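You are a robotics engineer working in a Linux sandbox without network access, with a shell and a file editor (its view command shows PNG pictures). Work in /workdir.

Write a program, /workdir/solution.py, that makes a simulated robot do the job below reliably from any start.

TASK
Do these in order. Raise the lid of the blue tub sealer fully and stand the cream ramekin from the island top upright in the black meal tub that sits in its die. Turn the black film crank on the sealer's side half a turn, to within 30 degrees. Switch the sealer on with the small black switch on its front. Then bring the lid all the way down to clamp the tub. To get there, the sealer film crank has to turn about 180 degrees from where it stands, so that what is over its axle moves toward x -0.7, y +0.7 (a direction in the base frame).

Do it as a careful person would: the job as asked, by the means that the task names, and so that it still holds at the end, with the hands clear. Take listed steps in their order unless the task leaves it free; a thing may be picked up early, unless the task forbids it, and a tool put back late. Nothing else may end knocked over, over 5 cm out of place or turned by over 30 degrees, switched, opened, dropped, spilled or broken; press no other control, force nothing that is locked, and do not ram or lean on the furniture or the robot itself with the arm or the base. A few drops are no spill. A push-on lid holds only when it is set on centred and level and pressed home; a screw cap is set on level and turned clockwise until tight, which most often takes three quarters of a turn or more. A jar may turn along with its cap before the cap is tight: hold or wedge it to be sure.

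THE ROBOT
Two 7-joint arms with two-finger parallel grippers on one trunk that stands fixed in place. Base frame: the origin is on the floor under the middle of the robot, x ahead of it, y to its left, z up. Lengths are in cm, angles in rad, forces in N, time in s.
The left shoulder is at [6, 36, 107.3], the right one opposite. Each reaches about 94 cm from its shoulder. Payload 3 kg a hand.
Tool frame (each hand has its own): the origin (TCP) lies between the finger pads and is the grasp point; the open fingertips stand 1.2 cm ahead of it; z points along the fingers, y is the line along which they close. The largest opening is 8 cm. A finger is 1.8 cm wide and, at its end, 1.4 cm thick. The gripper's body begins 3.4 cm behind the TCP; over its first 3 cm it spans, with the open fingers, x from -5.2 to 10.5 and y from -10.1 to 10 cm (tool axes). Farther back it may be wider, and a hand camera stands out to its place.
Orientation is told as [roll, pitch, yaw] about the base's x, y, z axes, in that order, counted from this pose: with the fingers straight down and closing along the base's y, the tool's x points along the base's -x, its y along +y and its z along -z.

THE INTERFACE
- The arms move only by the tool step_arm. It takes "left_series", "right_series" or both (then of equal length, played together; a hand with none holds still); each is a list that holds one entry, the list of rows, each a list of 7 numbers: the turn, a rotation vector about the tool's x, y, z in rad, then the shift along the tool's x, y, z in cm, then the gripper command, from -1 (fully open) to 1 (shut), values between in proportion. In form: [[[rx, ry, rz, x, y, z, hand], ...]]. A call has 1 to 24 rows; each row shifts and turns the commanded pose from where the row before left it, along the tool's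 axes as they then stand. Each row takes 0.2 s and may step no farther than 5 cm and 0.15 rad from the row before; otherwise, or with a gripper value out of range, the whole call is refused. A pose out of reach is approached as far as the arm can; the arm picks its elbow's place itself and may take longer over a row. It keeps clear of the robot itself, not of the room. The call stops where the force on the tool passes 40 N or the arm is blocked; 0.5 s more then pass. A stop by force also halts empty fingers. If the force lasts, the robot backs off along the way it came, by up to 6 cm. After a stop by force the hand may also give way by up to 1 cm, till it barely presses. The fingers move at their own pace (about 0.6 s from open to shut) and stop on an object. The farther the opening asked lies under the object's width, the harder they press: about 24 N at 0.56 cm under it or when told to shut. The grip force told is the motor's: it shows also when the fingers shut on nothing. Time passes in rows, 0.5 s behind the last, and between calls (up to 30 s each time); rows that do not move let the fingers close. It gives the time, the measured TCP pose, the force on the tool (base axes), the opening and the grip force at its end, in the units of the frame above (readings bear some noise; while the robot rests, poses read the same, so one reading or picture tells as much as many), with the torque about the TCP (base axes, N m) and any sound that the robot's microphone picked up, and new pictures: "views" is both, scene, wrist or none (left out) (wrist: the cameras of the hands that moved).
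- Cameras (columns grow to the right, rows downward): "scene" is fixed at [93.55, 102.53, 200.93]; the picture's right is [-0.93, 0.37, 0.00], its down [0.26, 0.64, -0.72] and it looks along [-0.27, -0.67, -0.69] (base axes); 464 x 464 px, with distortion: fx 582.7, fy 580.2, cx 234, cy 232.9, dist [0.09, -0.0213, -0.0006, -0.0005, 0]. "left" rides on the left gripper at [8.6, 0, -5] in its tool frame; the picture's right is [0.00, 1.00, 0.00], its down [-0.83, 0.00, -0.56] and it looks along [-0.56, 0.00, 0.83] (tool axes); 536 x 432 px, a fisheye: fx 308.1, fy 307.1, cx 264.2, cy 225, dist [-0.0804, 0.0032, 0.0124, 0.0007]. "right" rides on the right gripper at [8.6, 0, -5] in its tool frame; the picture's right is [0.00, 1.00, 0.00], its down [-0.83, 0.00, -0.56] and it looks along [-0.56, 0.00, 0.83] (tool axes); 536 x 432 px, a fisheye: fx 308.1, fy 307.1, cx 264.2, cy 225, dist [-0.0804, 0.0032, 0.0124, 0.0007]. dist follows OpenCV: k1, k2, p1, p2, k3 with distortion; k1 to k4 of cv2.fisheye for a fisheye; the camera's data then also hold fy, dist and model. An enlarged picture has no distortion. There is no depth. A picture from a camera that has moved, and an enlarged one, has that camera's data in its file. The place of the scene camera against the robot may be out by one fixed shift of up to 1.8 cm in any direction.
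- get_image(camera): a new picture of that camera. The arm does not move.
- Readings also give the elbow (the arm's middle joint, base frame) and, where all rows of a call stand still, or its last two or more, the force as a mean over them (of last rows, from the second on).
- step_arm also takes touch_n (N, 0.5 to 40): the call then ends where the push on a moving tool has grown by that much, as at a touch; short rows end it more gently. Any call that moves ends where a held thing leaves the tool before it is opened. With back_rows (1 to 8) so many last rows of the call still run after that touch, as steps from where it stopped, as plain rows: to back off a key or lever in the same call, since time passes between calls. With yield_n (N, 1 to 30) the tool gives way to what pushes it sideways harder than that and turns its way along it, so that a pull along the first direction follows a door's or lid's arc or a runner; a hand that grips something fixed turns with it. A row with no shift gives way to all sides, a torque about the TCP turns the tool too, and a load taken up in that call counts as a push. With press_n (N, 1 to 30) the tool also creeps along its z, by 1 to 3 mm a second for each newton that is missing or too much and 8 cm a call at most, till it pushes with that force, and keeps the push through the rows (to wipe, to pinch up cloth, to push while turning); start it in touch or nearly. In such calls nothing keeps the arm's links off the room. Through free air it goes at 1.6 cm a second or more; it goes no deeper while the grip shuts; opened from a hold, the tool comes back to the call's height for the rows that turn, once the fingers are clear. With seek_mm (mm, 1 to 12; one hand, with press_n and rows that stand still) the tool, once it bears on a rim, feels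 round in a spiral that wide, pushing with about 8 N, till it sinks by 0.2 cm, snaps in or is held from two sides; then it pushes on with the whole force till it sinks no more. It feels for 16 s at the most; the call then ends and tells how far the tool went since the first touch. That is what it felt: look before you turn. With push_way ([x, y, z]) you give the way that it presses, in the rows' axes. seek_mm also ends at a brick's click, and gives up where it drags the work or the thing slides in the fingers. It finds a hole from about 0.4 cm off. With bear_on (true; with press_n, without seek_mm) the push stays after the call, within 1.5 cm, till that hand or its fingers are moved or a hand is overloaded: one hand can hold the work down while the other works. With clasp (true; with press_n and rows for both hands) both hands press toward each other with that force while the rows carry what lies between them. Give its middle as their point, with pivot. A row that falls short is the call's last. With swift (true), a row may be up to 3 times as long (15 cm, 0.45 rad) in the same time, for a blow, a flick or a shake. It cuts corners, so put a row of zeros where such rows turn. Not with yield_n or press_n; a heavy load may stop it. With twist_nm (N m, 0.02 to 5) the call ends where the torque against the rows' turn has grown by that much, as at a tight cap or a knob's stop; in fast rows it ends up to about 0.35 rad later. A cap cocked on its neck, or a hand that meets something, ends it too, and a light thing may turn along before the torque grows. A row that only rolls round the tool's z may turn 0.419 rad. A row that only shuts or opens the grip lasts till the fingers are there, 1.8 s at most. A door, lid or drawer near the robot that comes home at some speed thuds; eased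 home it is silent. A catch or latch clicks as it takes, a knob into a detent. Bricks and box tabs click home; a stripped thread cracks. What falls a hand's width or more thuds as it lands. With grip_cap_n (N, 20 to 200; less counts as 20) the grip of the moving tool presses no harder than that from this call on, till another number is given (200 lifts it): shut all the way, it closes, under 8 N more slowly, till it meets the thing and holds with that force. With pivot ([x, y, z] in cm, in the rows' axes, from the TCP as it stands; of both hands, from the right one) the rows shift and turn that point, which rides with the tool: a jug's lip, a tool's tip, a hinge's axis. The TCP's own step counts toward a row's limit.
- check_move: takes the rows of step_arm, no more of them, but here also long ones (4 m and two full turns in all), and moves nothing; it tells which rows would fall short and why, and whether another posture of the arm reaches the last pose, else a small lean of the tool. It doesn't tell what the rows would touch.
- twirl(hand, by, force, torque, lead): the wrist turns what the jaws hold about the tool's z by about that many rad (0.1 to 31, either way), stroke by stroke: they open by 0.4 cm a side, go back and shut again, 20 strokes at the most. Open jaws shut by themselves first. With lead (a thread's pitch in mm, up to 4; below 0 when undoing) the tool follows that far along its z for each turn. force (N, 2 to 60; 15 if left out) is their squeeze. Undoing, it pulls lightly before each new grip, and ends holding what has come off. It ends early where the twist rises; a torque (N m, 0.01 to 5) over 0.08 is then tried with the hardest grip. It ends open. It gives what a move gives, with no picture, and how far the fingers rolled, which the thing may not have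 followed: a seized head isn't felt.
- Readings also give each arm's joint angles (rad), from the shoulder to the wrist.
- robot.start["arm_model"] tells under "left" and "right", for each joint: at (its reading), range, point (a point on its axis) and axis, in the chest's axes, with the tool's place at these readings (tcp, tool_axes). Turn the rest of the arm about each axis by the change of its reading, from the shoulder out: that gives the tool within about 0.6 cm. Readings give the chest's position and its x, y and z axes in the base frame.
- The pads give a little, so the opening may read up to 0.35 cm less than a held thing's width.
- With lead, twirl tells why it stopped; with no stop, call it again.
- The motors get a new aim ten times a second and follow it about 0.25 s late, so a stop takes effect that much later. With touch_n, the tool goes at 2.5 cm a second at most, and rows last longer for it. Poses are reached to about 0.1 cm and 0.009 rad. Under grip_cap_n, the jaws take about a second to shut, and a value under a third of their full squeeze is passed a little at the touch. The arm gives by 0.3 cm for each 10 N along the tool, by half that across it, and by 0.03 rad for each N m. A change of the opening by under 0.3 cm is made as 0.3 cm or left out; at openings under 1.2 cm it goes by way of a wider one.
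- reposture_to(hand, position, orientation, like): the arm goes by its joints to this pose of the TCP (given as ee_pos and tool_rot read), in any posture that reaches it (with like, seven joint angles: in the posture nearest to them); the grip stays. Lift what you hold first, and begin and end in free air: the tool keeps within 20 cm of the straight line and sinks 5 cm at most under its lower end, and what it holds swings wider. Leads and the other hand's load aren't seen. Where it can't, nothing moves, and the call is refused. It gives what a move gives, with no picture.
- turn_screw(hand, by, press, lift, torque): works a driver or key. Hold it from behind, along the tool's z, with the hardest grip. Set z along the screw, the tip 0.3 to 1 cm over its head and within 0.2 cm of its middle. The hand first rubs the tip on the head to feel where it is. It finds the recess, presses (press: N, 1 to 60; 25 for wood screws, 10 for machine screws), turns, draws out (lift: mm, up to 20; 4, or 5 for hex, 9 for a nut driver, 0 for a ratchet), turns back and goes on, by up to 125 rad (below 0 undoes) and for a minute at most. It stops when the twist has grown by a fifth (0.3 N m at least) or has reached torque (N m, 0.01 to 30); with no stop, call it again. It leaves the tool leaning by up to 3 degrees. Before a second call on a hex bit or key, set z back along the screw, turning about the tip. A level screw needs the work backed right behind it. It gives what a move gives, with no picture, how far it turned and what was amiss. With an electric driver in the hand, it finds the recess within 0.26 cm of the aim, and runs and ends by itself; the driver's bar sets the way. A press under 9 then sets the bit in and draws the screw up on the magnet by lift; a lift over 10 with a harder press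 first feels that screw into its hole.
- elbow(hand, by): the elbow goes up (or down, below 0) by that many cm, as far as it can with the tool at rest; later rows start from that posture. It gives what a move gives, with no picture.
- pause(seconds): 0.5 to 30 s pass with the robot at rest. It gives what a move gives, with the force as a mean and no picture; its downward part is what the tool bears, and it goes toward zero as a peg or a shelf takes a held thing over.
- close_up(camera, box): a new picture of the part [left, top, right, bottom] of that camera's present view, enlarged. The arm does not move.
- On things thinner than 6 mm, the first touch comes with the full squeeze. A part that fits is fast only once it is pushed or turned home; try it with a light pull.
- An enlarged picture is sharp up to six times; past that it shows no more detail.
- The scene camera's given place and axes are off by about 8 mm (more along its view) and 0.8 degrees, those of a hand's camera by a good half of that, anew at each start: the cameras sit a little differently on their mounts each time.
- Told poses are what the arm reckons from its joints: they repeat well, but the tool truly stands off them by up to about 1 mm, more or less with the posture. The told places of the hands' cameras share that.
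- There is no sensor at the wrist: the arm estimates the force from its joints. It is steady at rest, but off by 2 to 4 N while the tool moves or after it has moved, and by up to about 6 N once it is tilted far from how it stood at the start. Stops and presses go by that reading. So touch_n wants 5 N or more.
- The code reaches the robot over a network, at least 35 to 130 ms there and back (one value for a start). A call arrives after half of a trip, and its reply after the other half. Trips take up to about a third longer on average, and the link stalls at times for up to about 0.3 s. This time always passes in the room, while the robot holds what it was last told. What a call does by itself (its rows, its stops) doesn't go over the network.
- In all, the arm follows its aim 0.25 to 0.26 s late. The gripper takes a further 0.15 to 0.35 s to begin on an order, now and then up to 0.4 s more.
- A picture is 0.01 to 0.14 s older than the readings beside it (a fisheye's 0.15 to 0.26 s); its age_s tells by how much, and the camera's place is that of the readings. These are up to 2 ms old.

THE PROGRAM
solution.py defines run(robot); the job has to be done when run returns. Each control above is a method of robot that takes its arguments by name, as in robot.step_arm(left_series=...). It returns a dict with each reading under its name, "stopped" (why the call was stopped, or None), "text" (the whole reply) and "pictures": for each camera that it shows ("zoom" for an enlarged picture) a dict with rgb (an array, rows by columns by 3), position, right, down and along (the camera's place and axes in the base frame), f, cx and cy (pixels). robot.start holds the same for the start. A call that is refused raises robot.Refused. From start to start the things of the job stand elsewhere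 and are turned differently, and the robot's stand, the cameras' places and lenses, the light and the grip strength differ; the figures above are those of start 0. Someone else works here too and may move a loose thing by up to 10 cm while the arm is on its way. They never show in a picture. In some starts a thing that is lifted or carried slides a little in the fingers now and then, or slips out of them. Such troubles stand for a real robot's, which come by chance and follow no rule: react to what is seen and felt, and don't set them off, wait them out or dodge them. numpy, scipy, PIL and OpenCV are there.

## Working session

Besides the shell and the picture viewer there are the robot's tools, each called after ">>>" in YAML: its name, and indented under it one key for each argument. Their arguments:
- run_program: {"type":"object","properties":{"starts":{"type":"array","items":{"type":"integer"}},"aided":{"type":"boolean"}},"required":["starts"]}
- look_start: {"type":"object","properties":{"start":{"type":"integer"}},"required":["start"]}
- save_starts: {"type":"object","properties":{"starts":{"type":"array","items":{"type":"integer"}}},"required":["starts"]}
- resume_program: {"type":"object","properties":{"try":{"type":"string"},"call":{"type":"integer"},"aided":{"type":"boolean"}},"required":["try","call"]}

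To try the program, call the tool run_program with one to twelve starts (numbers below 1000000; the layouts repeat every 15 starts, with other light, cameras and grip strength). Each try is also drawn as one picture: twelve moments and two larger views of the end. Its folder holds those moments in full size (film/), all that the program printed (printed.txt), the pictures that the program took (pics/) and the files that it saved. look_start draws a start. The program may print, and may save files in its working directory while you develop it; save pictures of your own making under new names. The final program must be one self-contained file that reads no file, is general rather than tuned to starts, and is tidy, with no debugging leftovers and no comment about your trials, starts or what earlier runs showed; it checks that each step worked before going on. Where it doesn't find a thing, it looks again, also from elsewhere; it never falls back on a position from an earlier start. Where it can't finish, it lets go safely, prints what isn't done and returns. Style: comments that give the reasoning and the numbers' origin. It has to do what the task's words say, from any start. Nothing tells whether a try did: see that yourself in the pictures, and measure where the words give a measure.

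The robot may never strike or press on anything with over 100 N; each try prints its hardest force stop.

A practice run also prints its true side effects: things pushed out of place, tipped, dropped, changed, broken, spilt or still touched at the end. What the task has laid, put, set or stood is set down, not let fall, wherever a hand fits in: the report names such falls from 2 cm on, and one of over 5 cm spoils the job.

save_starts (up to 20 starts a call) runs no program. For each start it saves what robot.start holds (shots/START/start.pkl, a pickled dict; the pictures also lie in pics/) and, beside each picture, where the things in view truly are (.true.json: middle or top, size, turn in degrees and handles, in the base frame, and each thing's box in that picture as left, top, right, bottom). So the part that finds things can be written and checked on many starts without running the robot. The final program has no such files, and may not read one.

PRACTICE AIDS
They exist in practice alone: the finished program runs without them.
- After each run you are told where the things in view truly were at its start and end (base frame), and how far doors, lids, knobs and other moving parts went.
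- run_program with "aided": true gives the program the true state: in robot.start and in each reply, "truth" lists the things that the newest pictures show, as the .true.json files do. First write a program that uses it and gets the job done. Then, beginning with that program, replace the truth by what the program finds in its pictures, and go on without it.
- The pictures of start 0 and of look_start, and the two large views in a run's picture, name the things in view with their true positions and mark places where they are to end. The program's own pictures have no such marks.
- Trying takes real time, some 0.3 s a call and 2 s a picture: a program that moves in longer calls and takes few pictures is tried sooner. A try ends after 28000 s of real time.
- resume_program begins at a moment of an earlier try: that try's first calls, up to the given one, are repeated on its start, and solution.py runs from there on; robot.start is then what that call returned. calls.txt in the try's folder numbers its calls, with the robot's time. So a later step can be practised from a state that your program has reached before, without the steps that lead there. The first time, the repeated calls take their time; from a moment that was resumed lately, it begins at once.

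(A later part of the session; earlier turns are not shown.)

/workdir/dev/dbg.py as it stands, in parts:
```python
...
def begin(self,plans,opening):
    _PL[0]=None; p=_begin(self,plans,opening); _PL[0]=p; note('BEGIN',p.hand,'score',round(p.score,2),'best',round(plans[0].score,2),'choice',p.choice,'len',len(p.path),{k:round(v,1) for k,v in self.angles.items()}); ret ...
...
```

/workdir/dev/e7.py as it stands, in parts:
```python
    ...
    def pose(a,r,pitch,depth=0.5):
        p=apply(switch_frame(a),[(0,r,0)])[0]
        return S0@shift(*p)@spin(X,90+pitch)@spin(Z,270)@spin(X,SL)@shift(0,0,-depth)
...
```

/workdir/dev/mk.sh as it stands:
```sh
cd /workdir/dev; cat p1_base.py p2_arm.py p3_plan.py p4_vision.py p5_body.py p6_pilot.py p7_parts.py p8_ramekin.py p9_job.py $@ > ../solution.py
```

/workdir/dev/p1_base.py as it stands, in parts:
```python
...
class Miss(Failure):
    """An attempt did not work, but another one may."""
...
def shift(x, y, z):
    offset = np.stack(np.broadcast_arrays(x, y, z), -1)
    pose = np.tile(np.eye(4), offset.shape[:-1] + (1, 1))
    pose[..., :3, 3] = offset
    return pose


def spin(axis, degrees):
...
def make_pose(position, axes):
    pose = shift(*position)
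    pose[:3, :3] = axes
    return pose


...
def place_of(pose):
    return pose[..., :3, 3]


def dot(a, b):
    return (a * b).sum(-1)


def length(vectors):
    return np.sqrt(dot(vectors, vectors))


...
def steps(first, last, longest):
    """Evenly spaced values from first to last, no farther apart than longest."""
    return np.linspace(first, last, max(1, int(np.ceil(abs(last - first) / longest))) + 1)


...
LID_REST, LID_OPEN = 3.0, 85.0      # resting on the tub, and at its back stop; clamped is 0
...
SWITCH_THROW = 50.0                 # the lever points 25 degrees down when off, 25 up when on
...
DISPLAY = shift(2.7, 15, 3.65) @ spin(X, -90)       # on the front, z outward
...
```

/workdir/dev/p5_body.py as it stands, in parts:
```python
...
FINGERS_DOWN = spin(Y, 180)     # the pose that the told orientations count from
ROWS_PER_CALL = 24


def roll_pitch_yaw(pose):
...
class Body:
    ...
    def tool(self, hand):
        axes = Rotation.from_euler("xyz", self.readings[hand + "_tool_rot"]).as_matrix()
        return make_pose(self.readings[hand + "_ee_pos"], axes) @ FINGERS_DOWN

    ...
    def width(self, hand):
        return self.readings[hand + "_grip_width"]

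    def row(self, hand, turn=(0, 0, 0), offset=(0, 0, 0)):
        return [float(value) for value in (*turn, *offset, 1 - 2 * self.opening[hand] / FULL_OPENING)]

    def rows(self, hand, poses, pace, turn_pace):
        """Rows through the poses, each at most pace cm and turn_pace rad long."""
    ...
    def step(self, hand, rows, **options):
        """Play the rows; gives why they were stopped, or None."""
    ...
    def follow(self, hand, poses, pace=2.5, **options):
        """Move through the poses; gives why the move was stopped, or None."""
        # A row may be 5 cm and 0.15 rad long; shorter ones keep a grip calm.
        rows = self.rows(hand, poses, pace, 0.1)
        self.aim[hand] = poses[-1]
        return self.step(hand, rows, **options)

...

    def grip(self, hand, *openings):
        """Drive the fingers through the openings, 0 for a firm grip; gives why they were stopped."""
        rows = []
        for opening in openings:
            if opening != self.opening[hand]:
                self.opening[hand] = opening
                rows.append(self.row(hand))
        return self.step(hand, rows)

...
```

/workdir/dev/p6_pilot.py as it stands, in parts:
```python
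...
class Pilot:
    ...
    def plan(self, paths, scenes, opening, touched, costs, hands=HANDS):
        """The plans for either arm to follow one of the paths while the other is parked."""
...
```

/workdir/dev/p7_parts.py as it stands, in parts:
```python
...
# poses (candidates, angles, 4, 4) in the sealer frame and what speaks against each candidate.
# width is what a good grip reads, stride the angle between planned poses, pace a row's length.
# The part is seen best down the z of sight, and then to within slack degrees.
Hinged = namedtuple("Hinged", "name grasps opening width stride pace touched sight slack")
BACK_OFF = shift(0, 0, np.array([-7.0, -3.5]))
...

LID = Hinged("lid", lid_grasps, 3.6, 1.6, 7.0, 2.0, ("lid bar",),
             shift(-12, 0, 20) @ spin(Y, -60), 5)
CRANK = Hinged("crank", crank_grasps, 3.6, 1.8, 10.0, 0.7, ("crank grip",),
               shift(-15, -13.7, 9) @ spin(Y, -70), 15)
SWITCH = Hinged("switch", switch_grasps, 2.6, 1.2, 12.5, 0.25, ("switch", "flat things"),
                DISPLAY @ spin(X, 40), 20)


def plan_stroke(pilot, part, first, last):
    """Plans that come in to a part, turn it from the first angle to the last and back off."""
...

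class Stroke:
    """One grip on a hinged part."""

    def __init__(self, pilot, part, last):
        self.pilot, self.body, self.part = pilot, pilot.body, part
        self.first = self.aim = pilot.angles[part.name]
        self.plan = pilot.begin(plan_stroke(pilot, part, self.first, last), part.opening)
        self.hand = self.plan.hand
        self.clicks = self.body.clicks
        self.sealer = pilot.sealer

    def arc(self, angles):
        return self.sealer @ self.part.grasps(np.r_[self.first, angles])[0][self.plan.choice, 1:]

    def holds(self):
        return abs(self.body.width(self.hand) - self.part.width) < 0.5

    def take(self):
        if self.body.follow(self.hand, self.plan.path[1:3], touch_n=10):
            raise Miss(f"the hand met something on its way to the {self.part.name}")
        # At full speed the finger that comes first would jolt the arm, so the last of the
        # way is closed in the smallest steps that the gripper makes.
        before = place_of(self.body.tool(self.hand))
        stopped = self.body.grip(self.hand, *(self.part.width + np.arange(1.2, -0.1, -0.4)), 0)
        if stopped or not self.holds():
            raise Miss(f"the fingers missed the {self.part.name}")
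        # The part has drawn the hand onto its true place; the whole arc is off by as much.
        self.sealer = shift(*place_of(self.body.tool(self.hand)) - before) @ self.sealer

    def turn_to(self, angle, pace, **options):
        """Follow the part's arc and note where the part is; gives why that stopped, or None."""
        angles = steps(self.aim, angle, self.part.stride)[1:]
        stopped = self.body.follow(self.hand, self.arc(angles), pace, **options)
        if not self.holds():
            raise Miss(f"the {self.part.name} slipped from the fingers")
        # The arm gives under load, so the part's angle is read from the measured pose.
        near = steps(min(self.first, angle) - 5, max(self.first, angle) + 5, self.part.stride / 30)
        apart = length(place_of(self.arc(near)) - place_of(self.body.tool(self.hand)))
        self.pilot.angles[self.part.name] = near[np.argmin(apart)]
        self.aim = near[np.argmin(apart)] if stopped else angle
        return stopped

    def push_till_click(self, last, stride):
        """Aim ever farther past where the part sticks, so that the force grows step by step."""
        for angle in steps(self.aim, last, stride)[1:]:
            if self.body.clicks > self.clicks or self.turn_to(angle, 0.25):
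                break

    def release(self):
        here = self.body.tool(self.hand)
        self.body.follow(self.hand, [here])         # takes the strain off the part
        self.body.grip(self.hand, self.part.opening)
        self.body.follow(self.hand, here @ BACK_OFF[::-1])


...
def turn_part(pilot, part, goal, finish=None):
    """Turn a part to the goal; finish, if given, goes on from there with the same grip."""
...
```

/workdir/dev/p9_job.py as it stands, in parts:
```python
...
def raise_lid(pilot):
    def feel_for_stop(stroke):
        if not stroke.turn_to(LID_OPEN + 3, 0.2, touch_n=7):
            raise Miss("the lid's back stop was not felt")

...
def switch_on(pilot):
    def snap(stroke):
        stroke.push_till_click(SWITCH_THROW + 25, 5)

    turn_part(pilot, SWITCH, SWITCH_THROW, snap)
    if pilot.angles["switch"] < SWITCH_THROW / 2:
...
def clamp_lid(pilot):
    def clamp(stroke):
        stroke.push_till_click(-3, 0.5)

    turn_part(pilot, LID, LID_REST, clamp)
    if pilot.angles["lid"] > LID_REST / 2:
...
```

```bash
cd /workdir; cat dev/p4_vision.py dev/p8_ramekin.py dev/dbg.py dev/t_sum.py
```

```text
# --------------------------------------------------------------------------------------
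# Seeing.  Pictures are resampled onto the plane where a thing is looked for, so that all
# cameras are treated alike and sizes are known in cm.
# --------------------------------------------------------------------------------------

# The cameras' places as told: the spread of their errors in cm and in rad, for each axis.
CAMERA_SPREAD = {"scene": (1.0, 0.012), "left": (0.4, 0.007), "right": (0.4, 0.007)}
CAMERAS = tuple(CAMERA_SPREAD)
HAND_CAMERA = shift(8.6, 0, -5) @ spin(Y, -34) @ spin(Z, 90)        # tool frame


class View:
    """A picture with its camera's model.

    The correction makes up for the error of the camera's mount, the gains for its colour cast.
    """

    def __init__(self, camera, picture, correction, gains):
        self.camera = camera
        self.rgb = (picture["rgb"] * gains).astype(np.float32)
        self.size = np.array(self.rgb.shape[1::-1])
        self.told = make_pose(picture["position"],
                              np.c_[picture["right"], picture["down"], picture["along"]])
        self.pose = self.told @ correction
        self.focal = np.array([picture["f"], picture.get("fy", picture["f"])])
        self.centre = np.array([picture["cx"], picture["cy"]])
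        self.fisheye = picture.get("model") == "fisheye"
        k = picture.get("dist", np.zeros(5))
        # The tangential terms of the scene camera shift a point by under half a pixel.
        self.bend = [*k[3::-1], 1] if self.fisheye else [k[4], k[1], k[0], 1]

    def project(self, points):
        """The pixels of points in the base frame; NaN for those far outside of the view."""
        local = (points - place_of(self.pose)) @ self.pose[:3, :3]
        sideways = length(local[..., :2]) + 1e-9
        angle = np.arctan2(sideways, local[..., Z])
        angle = np.where(angle < 1.35, angle, np.nan)
        radius = angle if self.fisheye else np.tan(angle)
        radius = radius * np.maximum(np.polyval(self.bend, radius**2), 0.8)
        return self.centre + self.focal * local[..., :2] * (radius / sideways)[..., None]

    def rays(self, pixels):
        """The directions of pixels, camera frame."""
        flat = (pixels - self.centre) / self.focal
        bent = radius = length(flat) + 1e-9
        for _ in range(8):
            radius = bent / np.polyval(self.bend, radius**2)
        angle = radius if self.fisheye else np.arctan(radius)
        return np.concatenate([flat * (np.sin(angle) / bent)[..., None], np.cos(angle)[..., None]], -1)

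    def colours(self, points):
        """The colours (rows, columns, 3) at points (rows, columns, 3); NaN outside of the view."""
        pixels = np.nan_to_num(self.project(points), nan=-9).astype(np.float32)
        return cv2.remap(self.rgb, np.clip(pixels, -9, 9999), None, cv2.INTER_LINEAR,
                         borderValue=(np.nan,) * 3)

    def flatten(self, plane, half_x, half_y, cell):
        """The picture on a frame's x-y plane, and the place (x, y) in it of every cell."""
        x, y = np.meshgrid(np.arange(-half_x, half_x, cell), np.arange(-half_y, half_y, cell))
        return self.colours(apply(plane, np.stack([x, y, 0 * x], -1))), np.stack([x, y], -1)


def grey_gains(picture):
    """Gains that make the bulk of a picture of the room (floor tiles and steel) neutral."""
    bulk = np.median(picture["rgb"].reshape(-1, 3), axis=0) + 5.0
    return bulk.mean() / bulk


def yellowness(rgb):
    """0.15 to 0.3 for the label, near 0 for steel and floor."""
    return (np.minimum(rgb[..., 0], rgb[..., 1]) - rgb[..., 2]) / (rgb.sum(-1) + 30)


def blueness(rgb):
    """+1 for the sealer's paint, whose blue outweighs its red by 0.1 to 0.2, and -1 for grey."""
    return np.clip(((rgb[..., 2] - rgb[..., 0]) / (rgb.sum(-1) + 30) - 0.07) / 0.04, -1, 1)


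def painted_parts(lid, crank):
    """What a camera sees of the sealer, as (frame, box, +1 if it is blue and -1 if not)."""
    fixed, lid, crank = np.eye(4), lid_frame(lid), crank_frame(crank)
    return [(fixed, FIXED_SOLIDS["housing"], 1), (fixed, FIXED_SOLIDS["die"], -1),
            (fixed, ((-13, -16.3, 6), (-12, -8.2, 13)), 1),                 # the two cheeks
            (fixed, ((12, -16.3, 6), (13, -8.2, 13)), 1),
            (fixed, ((-12, -15.5, 7.2), (12, -11.9, 10.8)), -1),            # the film
            (lid, ((-12, 0.4, -1.4), (12, 21.7, 1.1)), 1),
            (lid, ((-11, 1.5, -2.5), (11, 21, -1.4)), -1),                  # the hot plate
            (lid, ((-6.3, 25.3, -0.6), (6.3, 27, 1.0)), -1),                # the handle's bar
            (crank, ((-14.2, -0.7, -1.6), (-13.2, 0.7, 3.8)), -1),          # the crank's arm
            (crank, ((-19.3, -0.8, 2.6), (-14.2, 0.8, 4.2)), -1)]           # and its grip


def paint_match(view, guesses):
    """How well the blue in a picture fits each guess (sealer frame, lid angle, crank angle).

    Rays are cast at the sealer's boxes; the score is the share of the picture that is blue
    where the guess says so, less the share that is not.
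    """
    pixels = np.stack(np.meshgrid(*(np.arange(2, size, 4) for size in view.size)), -1).reshape(-1, 2)
    seen = blueness(cv2.blur(view.rgb, (3, 3))[pixels[:, 1], pixels[:, 0]])
    rays = view.rays(pixels)
    scores = []
    for sealer, lid, crank in guesses:
        nearest, blue = np.full(len(rays), np.inf), np.zeros(len(rays), bool)
        for frame, box, paint in painted_parts(lid, crank):
            camera = np.linalg.inv(sealer @ frame) @ view.pose
            ways = camera[:3, :3] @ rays.T + 1e-12
            sides = (np.array(box) - place_of(camera))[..., None] / ways
            enter, leave = sides.min(0).max(0), sides.max(0).min(0)
            hit = (enter < leave) & (enter > 0) & (enter < nearest)
            nearest[hit], blue[hit] = enter[hit], paint > 0
        scores.append(np.mean(seen * blue))
    return np.array(scores)


def label_frame(sealer):
    return sealer @ lid_frame(LID_REST) @ shift(*LABEL_MIDDLE)


def find_label(view, plane, reach, cell):
    """The frame of the yellow label within reach of a plane's origin, or None.

    The label's size and the blue around it tell it from other yellow things.  The frame may
    be turned by half a turn; of the two, it is the one nearer to the plane's own x.
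    """
    rgb, places = view.flatten(plane, reach, reach, cell)
    yellow = (yellowness(rgb) > 0.09).astype(np.uint8)
    for outline in cv2.findContours(yellow, cv2.RETR_EXTERNAL, cv2.CHAIN_APPROX_SIMPLE)[0]:
        middle, sides, angle = cv2.minAreaRect(outline)
        if np.any(np.abs(np.sort(sides)[::-1] * cell - 2 * LABEL_HALF) > (1.8, 1.2)):
            continue
        angle = (angle + 90 * (sides[0] < sides[1]) + 90) % 180 - 90
        label = plane @ shift(*(places[0, 0] + cell * np.array(middle)), 0) @ spin(Z, angle)
        around, spots = view.flatten(label, 8, 5, 0.5)
        if np.mean(blueness(around)[np.any(np.abs(spots) > LABEL_HALF + 1, -1)] > 0) > 0.6:
            return label
    return None


def find_sealer(views):
    """The sealer's frame to about 2 cm from pictures of the whole place, or None."""
    level = shift(50, 0, ISLAND_TOP + place_of(label_frame(np.eye(4)))[Z])
    labels = [find_label(view, level, 110, 0.25) for view in views]
    ahead = shift(0, -place_of(label_frame(np.eye(4)))[Y], ISLAND_TOP - level[Z, 3])
    guesses = [(label @ spin(Z, turn) @ ahead, LID_REST, 0)
               for label in labels if label is not None for turn in (0, 180)]
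    if not guesses:
        return None
    return guesses[np.argmax(sum(paint_match(view, guesses) for view in views))][0]


def label_edges(view, sealer):
    """Rays (4, n, 3) to points on the label's edges at -x, +x, -y and +y, or None."""
    label = find_label(view, label_frame(sealer), 11, 0.05)
    if label is None:
        return None
    across = np.linspace(-0.4, 0.4, 81)
    rays = []
    for axis, side in ((X, -1), (X, 1), (Y, -1), (Y, 1)):
        points = np.zeros((12, len(across), 3))
        points[..., axis] = side * (LABEL_HALF[axis] + across)
        points[..., 1 - axis] = np.linspace(-0.85, 0.85, 12)[:, None] * LABEL_HALF[1 - axis]
        rgb = view.colours(apply(label, points))
        drop = -gaussian_filter(rgb[..., 0] - rgb[..., 2], (0, 3), order=(0, 1), mode="nearest")
        if not np.all(drop.max(1) > 0):
            return None
        weight = np.maximum(drop - drop.max(1, keepdims=True) / 2, 0)
        edge = (weight[..., None] * points).sum(1) / weight.sum(1)[:, None]
        rays.append(view.rays(view.project(apply(label, edge))))
    return np.array(rays)


def small_pose(values):
    return make_pose(values[:3], Rotation.from_rotvec(values[3:]).as_matrix())


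def fit_sealer(sealer, sightings):
    """The sealer's frame and the cameras' corrections that fit all (view, edge rays) best.

    A mount's error turns with the hand while the label stays, so views from several sides
    tell the two apart.  Also gives the misfit of each view, in cm.
    """
    cameras = sorted({view.camera for view, _ in sightings})
    # The sealer stands level; its height is held only loosely to that of the island.
    spreads = np.concatenate([[5, 5, 1, 0.2]] + [np.repeat(CAMERA_SPREAD[c], 3) for c in cameras])
    wanted = np.outer(LABEL_HALF, (-1, 1)).reshape(4, 1)

    def unpack(values):
        values = values * spreads
        corrections = dict(zip(cameras, map(small_pose, values[4:].reshape(-1, 6))))
        return sealer @ small_pose(np.insert(values[:4], 3, (0, 0))), corrections

    def misfits(values):
        frame, corrections = unpack(values)
        for view, rays in sightings:
            camera = np.linalg.inv(label_frame(frame)) @ view.told @ corrections[view.camera]
            ways = rays @ camera[:3, :3].T
            points = place_of(camera) - ways * (camera[Z, 3] / ways[..., Z:])
            yield np.vstack([points[:2, :, X], points[2:, :, Y]]) - wanted

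    def residuals(values):
        # The arm's error of up to 1 mm is common to the 12 points of an edge.
        return np.concatenate([values] + [misfit.ravel() / 0.12 for misfit in misfits(values)])

    values = least_squares(residuals, np.zeros(len(spreads))).x
    return *unpack(values), [np.sqrt(np.mean(misfit**2)) for misfit in misfits(values)]


def find_rims(view, plane, half_x, half_y, cell):
    """Where the ramekin's rim may lie on a plane: (score, middle in the base frame), best first.

    The score is the share of the rim's circle along which edges run with it, less the share
    along which they run across.  It ignores whether the rim is lighter or darker than its
    ground, because on the shiny steel it may be either.
    """
    rgb, places = view.flatten(plane, half_x + RAMEKIN_RADIUS, half_y + RAMEKIN_RADIUS, cell)
    shade = np.log(rgb.mean(-1) + 20)
    slope = np.nan_to_num(gaussian_filter(shade, 0.8, order=(0, 1))
                          + 1j * gaussian_filter(shade, 0.8, order=(1, 0)))
    # Doubling the angle drops the edge's sign; changes under 2 % for each cell are grain.
    edges = slope**2 / (np.abs(slope) ** 2 + 0.02**2)
    reach = int(RAMEKIN_RADIUS / cell) + 3
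    y, x = np.mgrid[-reach:reach + 1, -reach:reach + 1] * cell
    ring = np.exp(-0.5 * ((np.hypot(x, y) - RAMEKIN_RADIUS + RAMEKIN_WALL / 2) / 0.15) ** 2)
    ring = ring / ring.sum() * np.exp(2j * np.arctan2(y, x))
    score = sum(cv2.filter2D(part(edges).astype(np.float32), -1, part(ring).copy(),
                             borderType=cv2.BORDER_CONSTANT) for part in (np.real, np.imag))
    peaks = ((score == maximum_filter(score, int(3 / cell))) & (score > 0.15)
             & np.all(np.abs(places) <= (half_x, half_y), -1))
    middles = apply(plane, np.c_[places[peaks], np.zeros(peaks.sum())])
    return sorted(zip(score[peaks], middles), key=lambda peak: -peak[0])


# --------------------------------------------------------------------------------------
# The ramekin.  It is wider than the jaws open, so it is pinched by its wall.
# --------------------------------------------------------------------------------------

PINCH_OPENING = 2.6             # leaves 1 cm on either side of the wall
PINCH_WIDTHS = (0.12, 0.9)      # what a grip on the wall reads
CLEAR_RIM = 0.55                # a rim in full view scores 0.7 to 0.9, other things under 0.45
ABOVE, PINCH, OVER_TUB, SET_DOWN = 2, 3, 17, 20     # where these poses lie in a carry's path
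CARRIED = np.r_[np.zeros(7), np.linspace(0, 1, 11), np.ones(6)]     # the share of the way at each


def carry_paths(pilot, rim, spacing, forward):
    """Paths that pinch the wall, lift the ramekin over the die, set it down and rise.

    They end with the fingers toward one of the tub's ends, where they have room to open.
    The last 0.7 cm of the way down is left to the touch.
    """
    pick, end, askew, lean, flip = grid(steps(0, 360, 3 * spacing)[1:], [90, 270],
                                        steps(-45, 45, 2.25 * spacing), steps(-30, 30, spacing),
                                        [0, 180])
    turn = wrap(end + askew - pick)
    pick, turn, askew, lean, flip = (a[np.abs(turn) < 140] for a in (pick, turn, askew, lean, flip))
    # The pads take the wall 0.9 cm under the rim and lean as it does, so it hangs level.
    hold = shift(0, 3.78, 3.1) @ spin(X, -RAMEKIN_TAPER) @ spin(Y, 180 + lean) @ spin(Z, flip)
    start = apply(np.linalg.inv(pilot.sealer), [rim])[0] - (0, 0, RAMEKIN_HEIGHT)
    high = TUB_RIM + 3
    height = np.r_[start[Z] + np.array([10, 7, 3.5, 0]), np.linspace(start[Z], high, 5)[1:-1],
                   np.full(11, high), TUB_FLOOR[Z] + np.array([4.5, 2.5, 0.7, 3, 6, 10])]
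    way = start + CARRIED[:, None] * (np.add(TUB_FLOOR, (0, forward, 0)) - start)
    paths = (pilot.sealer @ shift(way[:, X], way[:, Y], height)
             @ spin(Z, pick[:, None] + turn[:, None] * CARRIED) @ hold[:, None])
    return paths, 0.3 * (lean / 30) ** 2 + 0.15 * (askew / 45) ** 2


def plan_carry(pilot, rim):
    """Where the open lid leaves the arm little room, a finer search aims 0.5 cm farther from it."""
    solids = pilot.solids()
    del solids["ramekin"]
    plans = []
    for spacing, forward in ((10, 0.0), (5, 0.5)):
        if not plans or plans[0].score < 2:
            paths, costs = carry_paths(pilot, rim, spacing, forward)
            plans += pilot.plan(paths, [solids] * len(CARRIED), PINCH_OPENING,
                                ("flat things", "die", "tub flange"), costs)
            plans.sort(key=lambda plan: -plan.score)
    return plans


def rim_near(view, plane, half_x, half_y, least=CLEAR_RIM):
    """The middle of the ramekin's rim near a level plane's origin, or None."""
    cell = max(0.1, length(place_of(plane) - place_of(view.pose)) / 220)    # about 1.4 pixels
    rims = find_rims(view, plane, half_x, half_y, cell)
    return rims[0][1] if rims and rims[0][0] > least else None


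def rim_in_tub(pilot, view):
    return rim_near(view, pilot.sealer @ shift(*TUB_FLOOR) @ shift(0, 0, RAMEKIN_HEIGHT), 5, 3)


def search(pilot):
    """The middle of the rim, on the island in front of the sealer or in the tub."""
    island = pilot.sealer @ shift(0, 38, RAMEKIN_HEIGHT)
    tub = pilot.sealer @ shift(0, 10, TUB_RIM)
    views = []
    for target, distance in ((island, 40), (tub, 30), (island, 50), (island, 35), (tub, 25)):
        views.append(pilot.look(target, distance, (0, 15, 30), views))
        for rim in (rim_near(views[-1], island, 26, 28), rim_in_tub(pilot, views[-1])):
            if rim is not None:
                return rim
    raise Failure("the ramekin was not found standing upright")


def holds_wall(body, hand):
    return PINCH_WIDTHS[0] < body.width(hand) < PINCH_WIDTHS[1]


def pick_up(pilot, rim):
    """Pinch the ramekin, which may be moved until the last moment; gives hand and path."""
    body = pilot.body
    for _ in range(4):
        plan = pilot.begin(plan_carry(pilot, rim), PINCH_OPENING)
        hand = plan.hand
        seen = rim_near(pilot.view(hand), shift(*rim), 12, 12)
        if seen is None:
            raise Miss("the ramekin is not where it was seen")
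        moved, rim = seen - rim, seen
        if length(moved) > 2:       # too far for the plan to hold
            continue
        path = shift(*np.outer(moved, 1 - CARRIED)) @ plan.path
        # From just above, the fingers hide part of the rim, so it scores less.
        if (not body.follow(hand, path[:ABOVE + 1], touch_n=8)
                and rim_near(pilot.view(hand), shift(*rim), 0.8, 0.8, 0.35) is not None
                and not body.follow(hand, [path[PINCH]], 0.5, touch_n=6)
                and not body.grip(hand, 0) and holds_wall(body, hand)):
            return hand, path
        body.grip(hand, PINCH_OPENING)
        body.follow(hand, path[ABOVE::-1])
        seen = rim_near(pilot.view(hand), shift(*rim), 12, 12)
        if seen is None:
            break
        if length(seen - rim) < 0.8:    # it has not been moved, so the fault is this grasp's
            pilot.shun(plan)
        rim = seen
    raise Miss("the fingers missed the ramekin")


def lower(body, hand, pose):
    """Sink toward a pose till the ramekin touches; tells whether it stands at about that height.

    It may hang up to 2 cm lower than it was pinched; the tub's flange would stop it 4 cm early.
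    """
    if not body.follow(hand, [shift(0, 0, 1) @ pose], 0.5, touch_n=6):
        body.follow(hand, [shift(0, 0, -2) @ pose], 0.2, touch_n=6)
    return holds_wall(body, hand) and body.tool(hand)[Z, 3] < pose[Z, 3] + 2


def carry(pilot, hand, path):
    """Set the ramekin down in the tub.  Where the way is barred, it is taken back."""
    body = pilot.body
    arrived = (not body.follow(hand, path[PINCH + 1:OVER_TUB + 1], 2.0)
               and lower(body, hand, path[SET_DOWN]))
    if not arrived and holds_wall(body, hand):
        passed = np.argmin(length(place_of(path[PINCH + 1:SET_DOWN]) - place_of(body.tool(hand))))
        body.follow(hand, path[PINCH + max(passed, 1):PINCH:-1], 2.0)
        lower(body, hand, path[PINCH])
    body.grip(hand, PINCH_OPENING)
    here = body.tool(hand)
    body.follow(hand, [shift(0, 0, path[-1, Z, 3] - here[Z, 3]) @ here])
    if not arrived:
        raise Miss("the ramekin did not reach the tub")
    if rim_in_tub(pilot, pilot.view(hand)) is None:
        raise Miss("the ramekin is not seen standing in the tub")


import pickle, re, time
_log=open('log.txt','w'); _P=[None]; _PL=[None]; _n=[0]; _t0=time.process_time()
def note(*a): print(re.sub(r'np.float\d+|array','',' '.join(map(str,a))),file=_log,flush=True)
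def _ram(r):
    if _P[0].sealer is None: return ''
    return [(np.round(apply(np.linalg.inv(_P[0].sealer),[t['centre']])[0],1),t['tilt']) for t in r.get('truth',[]) if t['name']=='ramekin']
_call=Body.call
def call(self,control,**k):
    _n[0]+=1; n=_n[0]
    try: r=_call(self,control,**k)
    except self.robot.Refused as e: note(n,'REFUSED',control,e); raise
    if control in('step_arm','reposture_to'):
        h=k.get('hand') or ('left' if 'left_series' in k else 'right')
        ex=[l for l in r['text'].split('\n') if not l.startswith(('stops so','left_','right_','chest','t:','left joints','right joints'))]
        S=_P[0].sealer if _P[0].sealer is not None else np.eye(4)
        p=_PL[0]; dj=''
        if p is not None and p.hand==h and control=='step_arm':
            T=self.tool(h); i=np.argmin(length(place_of(p.path)-place_of(T))+10*length(turn_between(T,p.path))); q=self.joints(h)
            g=arm_gap(h,q,_P[0].solids(),whole_arm_balls(OTHER[h],self.joints(OTHER[h])))
            dj=f'i{i} dq {np.abs(q-p.joints[i]).max():.2f} gap {g:.1f} m {joint_margin(q):.2f}'
        if control=='step_arm' or ex: note(n,control[:4],h[0],'t',r['t'],'at',np.round(place_of(np.linalg.inv(S)@self.tool(h)),2),'F',np.round(S[:3,:3].T@self.force(h),1),'w',self.width(h),dj,[e[:130] for e in ex] or '')
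    elif control=='check_move':
        if 'short' in r['text']: note(n,'SHORT',r['text'][:200])
    elif 'truth' in r: note(n,'pic',k['camera'],_ram(r),{t['name'][-5:]:t['now'] for t in r['truth'] if 'sealer' in t['name']})
    else: note(n,'pic',k['camera'])
    return r
Body.call=call
_init=Pilot.__init__
def init(self,b): _P[0]=self; _init(self,b)
Pilot.__init__=init
_begin=Pilot.begin
def begin(self,plans,opening):
    _PL[0]=None; p=_begin(self,plans,opening); _PL[0]=p; note('BEGIN',p.hand,'score',round(p.score,2),'best',round(plans[0].score,2),'choice',p.choice,'len',len(p.path),{k:round(v,1) for k,v in self.angles.items()}); return p
Pilot.begin=begin
_fit=fit_sealer
def fit_sealer(*a):
    r=_fit(*a); note('fit',np.round(r[2],2)); return r
_rims=find_rims
def find_rims(view,plane,hx,hy,cell):
    r=_rims(view,plane,hx,hy,cell); note('rims',hx,[(round(float(s),2),np.round(apply(np.linalg.inv(_P[0].sealer),[m])[0],1)) for s,m in r[:2]]); return r
_angle_in=angle_in
def angle_in(views,pilot,part):
    r=_angle_in(views,pilot,part); note('SEEN',part.name,r,'felt',round(pilot.angles[part.name],1),len(views))
    D=[{**v.__dict__,'rgb':v.rgb.clip(0,255).astype(np.uint8)} for v in views]
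    pickle.dump((pilot.sealer,dict(pilot.angles),part.name,D),open(f'seen{_n[0]:03d}.pkl','wb')); return r
_persist=persist
def persist(step,pilot):
    note('STEP',step.__name__,'cpu',round(time.process_time()-_t0))
    def logged(p):
        try: step(p)
        except Failure as e: note('MISS' if isinstance(e,Miss) else 'FAIL',e); raise
    _persist(logged,pilot)
    if step is locate_sealer:
        pickle.dump((pilot.sealer,pilot.corrections,pilot.gains),open('sealer.pkl','wb'))
        for t in pilot.body.robot.start.get('truth',[]):
            if t['name']=='sealer lid':
                u=np.array(t['axis'],float); u/=np.linalg.norm(u); v=np.cross([0,0,1],u); o=np.array(t['pivot'])+9.2*v; o[2]-=13.5
                D=np.linalg.inv(make_pose(o,np.c_[u,v,[0,0,1]]))@pilot.sealer; note('sealer error',np.round(np.r_[D[:3,3],np.degrees(np.arctan2(D[1,0],D[0,0]))],2))
import sys,re,glob,numpy as np
for d in sys.argv[1:]:
    L=open(d+'/log.txt').read().split('STEP '); out=[]
    for sec in L[2:]:
        name=sec.split()[0]
        F=[np.linalg.norm(np.array(m.split(),float)) for m in re.findall(r'F \[([^\]]*)\]',sec)]
        if name!='clear_hands': out.append(f'{name[:6]} {max(F,default=0):.0f}'+'!'*sec.count('passed its limit')+'B'*sec.count('blocked')+'L'*sec.count('left the tool')+'M'*sec.count('MISS'))
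    t=open(d+'/log.txt').read(); e=re.findall(r'sealer error (.*)',t)
    print(d.split('/')[-1],'|'.join(out),*e,'mingap',min(map(float,re.findall(r'gap (-?[\d.]+)',t)),default=0),'dq',max(map(float,re.findall(r'dq (-?[\d.]+)',t)),default=0),'cpu',re.findall(r'cpu (\d+)',t)[-1])
```

>>> resume_program:
  try: "015_start12"
  call: 100
  aided: true

```text
start 12: the program ran to its end; ended at 331 s after 137 calls; force stops 1, the hardest at 40 N; side effects: none; picture: runs/016_start12/film.png
truly, at the start (base frame, cm): sealer lid middle [71.0, -22.6, 101.6], turned to 3.0 degrees (shut 0.0, open 85.0); ramekin middle [76.2, 9.0, 90.0], turned 96.0 degrees; sealer film crank middle [70.1, -38.7, 97.2], turned to -0.0 degrees (shut 0.0, open 360.0); tub sealer power switch middle [81.0, -8.5, 90.9], turned to -0.0 degrees (shut 0.0, open 50.0)
truly, at the end (base frame, cm): sealer lid middle [71.0, -32.7, 113.0], turned to 85.0 degrees (shut 0.0, open 85.0); ramekin middle [71.0, -22.3, 96.9], turned 33.0 degrees; meal tub middle [71.0, -22.0, 96.7], turned 0.0 degrees; sealer film crank middle [70.1, -38.7, 96.8], turned to 180.9 degrees (shut 0.0, open 360.0); tub sealer power switch middle [81.0, -8.5, 90.9], turned to 0.2 degrees (shut 0.0, open 50.0); thermometer switch middle [83.3, -1.4, 90.7], slid to 0.0 (shut 0.0, open 1.2); probe thermometer middle [72.8, -1.4, 89.1], turned -180.0 degrees; sponge middle [90.1, -13.5, 89.8]; label printer print button middle [95.5, -22.8, 94.5], slid to -0.0 (shut 0.0, open 0.5); tea towel middle [103.0, 2.0, 88.3], its own corners [[93.9, 10.2, 88.1], [93.8, 9.5, 88.3], [94.4, 9.7, 88.5], [94.7, 9.9, 88.7]], 26% lying open; label printer power switch middle [103.0, -22.5, 95.4], turned to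 -0.0 degrees (shut 0.0, open 50.0); label printer middle [99.0, -25.8, 91.0], turned 180.0 degrees; spray bottle middle [109.5, -14.0, 101.5], turned 90.0 degrees; printer roll cover middle [99.0, -31.5, 95.3], turned to -0.0 degrees (shut 0.0, open 95.0); spray bottle trigger middle [109.5, -17.7, 110.5], turned to -0.0 degrees (shut 0.0, open 20.0); teaspoon middle [116.0, 2.5, 88.5], turned -90.0 degrees
truly, parts that move: sealer lid turns from 0 (shut) to 85 (open) degrees: 3 at the start, 2.8 to 85 on the way, 85 at the end; sealer film crank turns from 0 (shut) to 360 (open) degrees: -0 at the start, -0.2 to 181 on the way, 180.9 at the end; tub sealer power switch turns from 0 (shut) to 50 (open) degrees: -0 at the start, -0 to 50 on the way, 0.2 at the end; label printer print button slides from 0 (shut) to 5 (open) mm: -0 at the start, -0 to -0 on the way, -0 at the end; printer roll cover turns from 0 (shut) to 95 (open) degrees: -0 at the start, -0 to -0 on the way, -0 at the end; spray bottle trigger turns from 0 (shut) to 20 (open) degrees: -0 at the start, -0 to -0 on the way, -0 at the end; label printer power switch turns from 0 (shut) to 50 (open) degrees: -0 at the start, -0 to -0 on the way, -0 at the end; thermometer switch slides from 0 (shut) to 12 (open) mm: 0 at the start, 0 to 0 on the way, 0 at the end
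[[ 0.    0.98  0.17  8.67]
 [ 0.97  0.04 -0.24 18.64]
 [-0.24  0.17 -0.96  9.87]
 [ 0.    0.    0.    1.  ]]
-10
base grip 38.7 3.21:6 3.21:11 3.22:15 3.23:19 3.24:24 3.29:29 3.45:30 3.60:33 3.77:33 5.29:14 None
  truth [0.2]
cap grip 21.3 3.18:3 3.19:9 3.22:13 3.31:18 3.47:21 3.92:20 4.03:22 5.04:12 None
  truth [0.0]
r2.5 grip 38.3 2.97:10 2.97:11 2.99:17 3.00:20 3.06:26 3.20:25 3.40:27 3.65:27 4.04:27 4.16:30 5.13:14 None
  truth [0.2]
r2.9 grip 43.3 2.71:6 2.75:12 2.97:18 3.31:22 3.56:22 3.87:23 4.31:22 4.44:24 5.09:19 None
  truth [0.2]
rot grip 44.2 2.93:4 2.94:6 3.07:12 3.23:14 3.34:18 3.49:19 3.61:23 3.62:25 3.63:29 3.64:33 3.65:36 3.66:39 3.67:9 stopped in row 1 (right hand): the force on the tool passed its limit at 40 N (the readings are from after the stop); the commanded pose is now the measured one
  truth [0.0]
shallow grip 39.7 3.66:5 3.67:10 3.68:12 3.69:17 3.70:21 3.73:24 3.79:27 5.64:5 None
  truth [0.2]
```

```bash
cd /workdir; python3 - <<'E'
import re
p='dev/p7_parts.py'; s=open(p).read()
s=s.replace('''# width is what a good grip reads, stride the angle between planned poses, pace a row's length.
# The part is seen best down the z of sight, and then to within slack degrees.
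Hinged = namedtuple("Hinged", "name grasps opening width stride pace touched sight slack")''',
'''# width is what a good grip reads, stride the angle between planned poses, pace a row's length.
# The part is seen best down the z of sight, and then to within slack degrees.
Hinged = namedtuple("Hinged", "name grasps opening width squeeze stride pace touched sight slack")''')
s=s.replace('''LID = Hinged("lid", lid_grasps, 3.6, 1.6, 7.0, 2.0, ("lid bar",),
             shift(-12, 0, 20) @ spin(Y, -60), 5)
CRANK = Hinged("crank", crank_grasps, 3.6, 1.8, 10.0, 0.7, ("crank grip",),
               shift(-15, -13.7, 9) @ spin(Y, -70), 15)
SWITCH = Hinged("switch", switch_grasps, 2.6, 1.2, 12.5, 0.25, ("switch", "flat things"),
                DISPLAY @ spin(X, 40), 20)
''','''LID = Hinged("lid", lid_grasps, opening=3.6, width=1.6, squeeze=FIRM, stride=7.0, pace=2.0,
             touched=("lid bar",), sight=shift(-12, 0, 20) @ spin(Y, -60), slack=5)
CRANK = Hinged("crank", crank_grasps, opening=3.6, width=1.8, squeeze=FIRM, stride=10.0, pace=0.7,
               touched=("crank grip",), sight=shift(-15, -13.7, 9) @ spin(Y, -70), slack=15)
# Each newton of squeeze on the lever adds 0.6 N to the lift, for the pads rub as it turns.
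SWITCH = Hinged("switch", switch_grasps, opening=2.6, width=1.2, squeeze=LIGHT, stride=12.5, pace=0.25,
                touched=("switch", "flat things"), sight=DISPLAY @ spin(X, 40), slack=20)
''')
a=s.index('class Stroke:'); b=s.index('    def release(self):')
s=s[:a]+'''class Stroke:
    """One grip on a hinged part."""

    def __init__(self, pilot, part, last):
        self.pilot, self.body, self.part = pilot, pilot.body, part
        self.first, self.last = pilot.angles[part.name], last
        self.aim = self.first
        self.plan = pilot.begin(plan_stroke(pilot, part, self.first, last), part.opening)
        self.hand = self.plan.hand
        self.clicks = self.body.clicks
        self.sealer = pilot.sealer

    def arc(self, angles):
        return self.sealer @ self.part.grasps(np.r_[self.first, angles])[0][self.plan.choice, 1:]

    def place(self):
        return place_of(self.body.tool(self.hand))

    def holds(self):
        return abs(self.body.width(self.hand) - self.part.width) < 0.5

    def take(self):
        if self.body.follow(self.hand, self.plan.path[1:3], touch_n=10):
            raise Miss(f"the hand met something on its way to the {self.part.name}")
        # At full speed the finger that comes first would jolt the arm, so the last of the
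        # way is closed in the smallest steps that the gripper makes.
        before, openings = self.place(), self.part.width + np.arange(1.2, -0.1, -0.4)
        if self.body.grip(self.hand, *openings, 0, squeeze=self.part.squeeze) or not self.holds():
            raise Miss(f"the fingers missed the {self.part.name}")
        # The part has drawn the hand onto its true place; the whole arc is off by as much.
        self.sealer = shift(*self.place() - before) @ self.sealer

    def move(self, poses, pace, **options):
        """Move with the part in hand and note its angle; gives why the move stopped, or None."""
        stopped = self.body.follow(self.hand, poses, pace, **options)
        if not self.holds():
            raise Miss(f"the {self.part.name} slipped from the fingers")
        # The arm gives under load, so the part's angle is read from the measured pose.
        low, high = sorted((self.first, self.last))
        near = steps(low - 6, high + 6, self.part.stride / 30)
        apart = length(place_of(self.arc(near)) - self.place())
        self.pilot.angles[self.part.name] = near[np.argmin(apart)]
        return stopped

    def turn_to(self, angle, pace, **options):
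        angles, self.aim = steps(self.aim, angle, self.part.stride)[1:], angle
        return self.move(self.arc(angles), pace, **options)

    def push_till_click(self, sense, farthest):
        """Push the part on (sense +1) or back (-1), ever harder, but not past the farthest angle.

        The aim is kept straight ahead of the measured pose, so that no force goes into the
        hinge.  A step of 0.1 cm adds 3 to 7 N, by the arm's give along and across the tool.
        """
        for _ in range(30):
            angle = self.pilot.angles[self.part.name]
            if self.body.clicks > self.clicks or sense * (angle - farthest) > 0:
                return
            here, ahead = self.arc([angle, angle + sense])
            way = place_of(ahead - here) / length(place_of(ahead - here))
            lead = dot(place_of(self.body.aim[self.hand]) - self.place(), way) + 0.1
            if self.move([make_pose(self.place() + lead * way, here[:3, :3])], 0.25):
                return

'''+s[b:]
open(p,'w').write(s)

p='dev/p5_body.py'; s=open(p).read()
s=s.replace('''ROWS_PER_CALL = 24
''','''ROWS_PER_CALL = 24
LIGHT, FIRM = 20, 200           # the ends of the range of grip_cap_n
''')
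s=s.replace('''    def grip(self, hand, *openings):
        """Drive the fingers through the openings, 0 for a firm grip; gives why they were stopped."""''','''    def grip(self, hand, *openings, squeeze=FIRM):
        """Drive the fingers through the openings, 0 to hold; gives why they were stopped."""''')
s=s.replace('''                rows.append(self.row(hand))
        return self.step(hand, rows)''','''                rows.append(self.row(hand))
        return self.step(hand, rows, grip_cap_n=squeeze)''')
open(p,'w').write(s)

p='dev/p9_job.py'; s=open(p).read()
s=s.replace('''        if not stroke.turn_to(LID_OPEN + 3, 0.2, touch_n=7):''','''        # A stop takes effect 0.25 s late; at 0.08 cm a row that adds some 10 N.
        if not stroke.turn_to(LID_OPEN + 3, 0.08, touch_n=7):''')
s=s.replace('''    def snap(stroke):
        stroke.push_till_click(SWITCH_THROW + 25, 5)

    turn_part(pilot, SWITCH, SWITCH_THROW, snap)''','''    # Past its middle the lever snaps over by itself, at the latest when it is let go.
    turn_part(pilot, SWITCH, SWITCH_THROW, lambda stroke: stroke.push_till_click(1, SWITCH_THROW - 8))''')
s=s.replace('''    def clamp(stroke):
        stroke.push_till_click(-3, 0.5)

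    turn_part(pilot, LID, LID_REST, clamp)''','''    turn_part(pilot, LID, LID_REST, lambda stroke: stroke.push_till_click(-1, -0.5))''')
open(p,'w').write(s)
E
sh dev/mk.sh dbg.py; python3 -c "import solution" ; rm -f log.txt; grep -n "clamp_lid" -A22 runs/015_start13/log.txt | cut -c1-220
```

```text
99:STEP clamp_lid cpu 16
100-124 step r t 188.2 at [  2.02 -12.82  43.47] F [-1.  -1.5 -0.8] w 3.62  
101-BEGIN right score 2.02 best 2.02 choice 286 len 17 {'lid': (85.3), 'crank': (180.3), 'switch': (65.4)}
102-125 step r t 191.6 at [ 2.01 -7.17 39.42] F [-1.2 -1.3 -0.8] w 3.62 i2 dq 0.00 gap 7.0 m 0.33 
103-126 step r t 193.7 at [ 2.01 -7.12 39.48] F [-1.2 -1.1  0. ] w 1.57 i2 dq 0.01 gap 7.0 m 0.33 
104-127 step r t 196.7 at [ 1.9   9.31 31.54] F [-1.1 -5.5  0.3] w 1.57 i8 dq 0.02 gap 3.5 m 0.92 
105-128 step r t 199.7 at [ 1.86 16.5  14.87] F [-2.  -7.9  2.4] w 1.57 i14 dq 0.08 gap 3.4 m 0.96 
106-129 step r t 200.4 at [ 1.86 16.54 14.69] F [-2.1 -7.7  2.9] w 1.57 i14 dq 0.08 gap 6.1 m 0.95 
107-130 step r t 201.2 at [ 1.88 16.51 14.62] F [-1.5 -8.9  5.3] w 1.57 i14 dq 0.08 gap 6.1 m 0.95 
108-131 step r t 202.0 at [ 1.88 16.52 14.53] F [-1.3 -9.8  9.3] w 1.57 i14 dq 0.08 gap 6.1 m 0.94 
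109-132 step r t 202.7 at [ 1.88 16.51 14.48] F [ -1.1 -11.4  13. ] w 1.57 i14 dq 0.08 gap 6.0 m 0.93 
110-133 step r t 203.5 at [ 1.87 16.53 14.4 ] F [ -1.3 -12.6  17.3] w 1.57 i14 dq 0.08 gap 5.9 m 0.93 
111-134 step r t 204.2 at [ 1.86 16.53 14.34] F [ -0.8 -13.6  20.7] w 1.57 i14 dq 0.09 gap 5.8 m 0.91 
112-135 step r t 205.0 at [ 1.88 16.52 14.29] F [ -0.9 -13.8  23. ] w 1.57 i14 dq 0.09 gap 5.8 m 0.91 
113-136 step r t 206.1 at [ 1.87 16.47 13.53] F [-1.4 -1.7  1.8] w 1.57 i14 dq 0.09 gap 5.6 m 0.91 ['heard: click', 'stopped in row 1 (right hand): the force on the tool passed its limit at 40 N (the readings are from af
114-137 step r t 206.9 at [ 1.87 16.47 13.52] F [-1.  -1.3  2.5] w 1.57 i14 dq 0.09 gap 5.6 m 0.91 
115-138 step r t 208.0 at [ 1.87 16.49 13.41] F [-0.9 -0.3  0.9] w 3.58 i14 dq 0.09 gap 5.6 m 0.91 
116-139 step r t 209.3 at [ 1.85 20.07 19.47] F [-0.3 -1.2  1.4] w 3.58 i16 dq 0.11 gap 4.2 m 0.55 
117-140 pic right [(([0. , 3.4, 9. ]), 0)] {'r lid': 0.1, 'crank': 174.6, 'witch': 49.5}
118-141 pic scene [(([0. , 3.4, 9. ]), 0)] {'r lid': 0.1, 'crank': 174.6, 'witch': 49.5}
119-SEEN lid 0.0 felt -0.2 2
120-STEP clear_hands cpu 17
```

```bash
cd /workdir; sed -i 's/A step of 0.1 cm adds 3 to 7 N, by the arm.s give along and across the tool./A step of 0.15 cm adds about 5 N, by the give of the arm./; s/self.place(), way) + 0.1$/self.place(), way) + 0.15/' dev/p7_parts.py; grep -n "0.15" dev/p7_parts.py; sh dev/mk.sh dbg.py
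```

```text
144:        hinge.  A step of 0.15 cm adds about 5 N, by the give of the arm.
152:            lead = dot(place_of(self.body.aim[self.hand]) - self.place(), way) + 0.15
```

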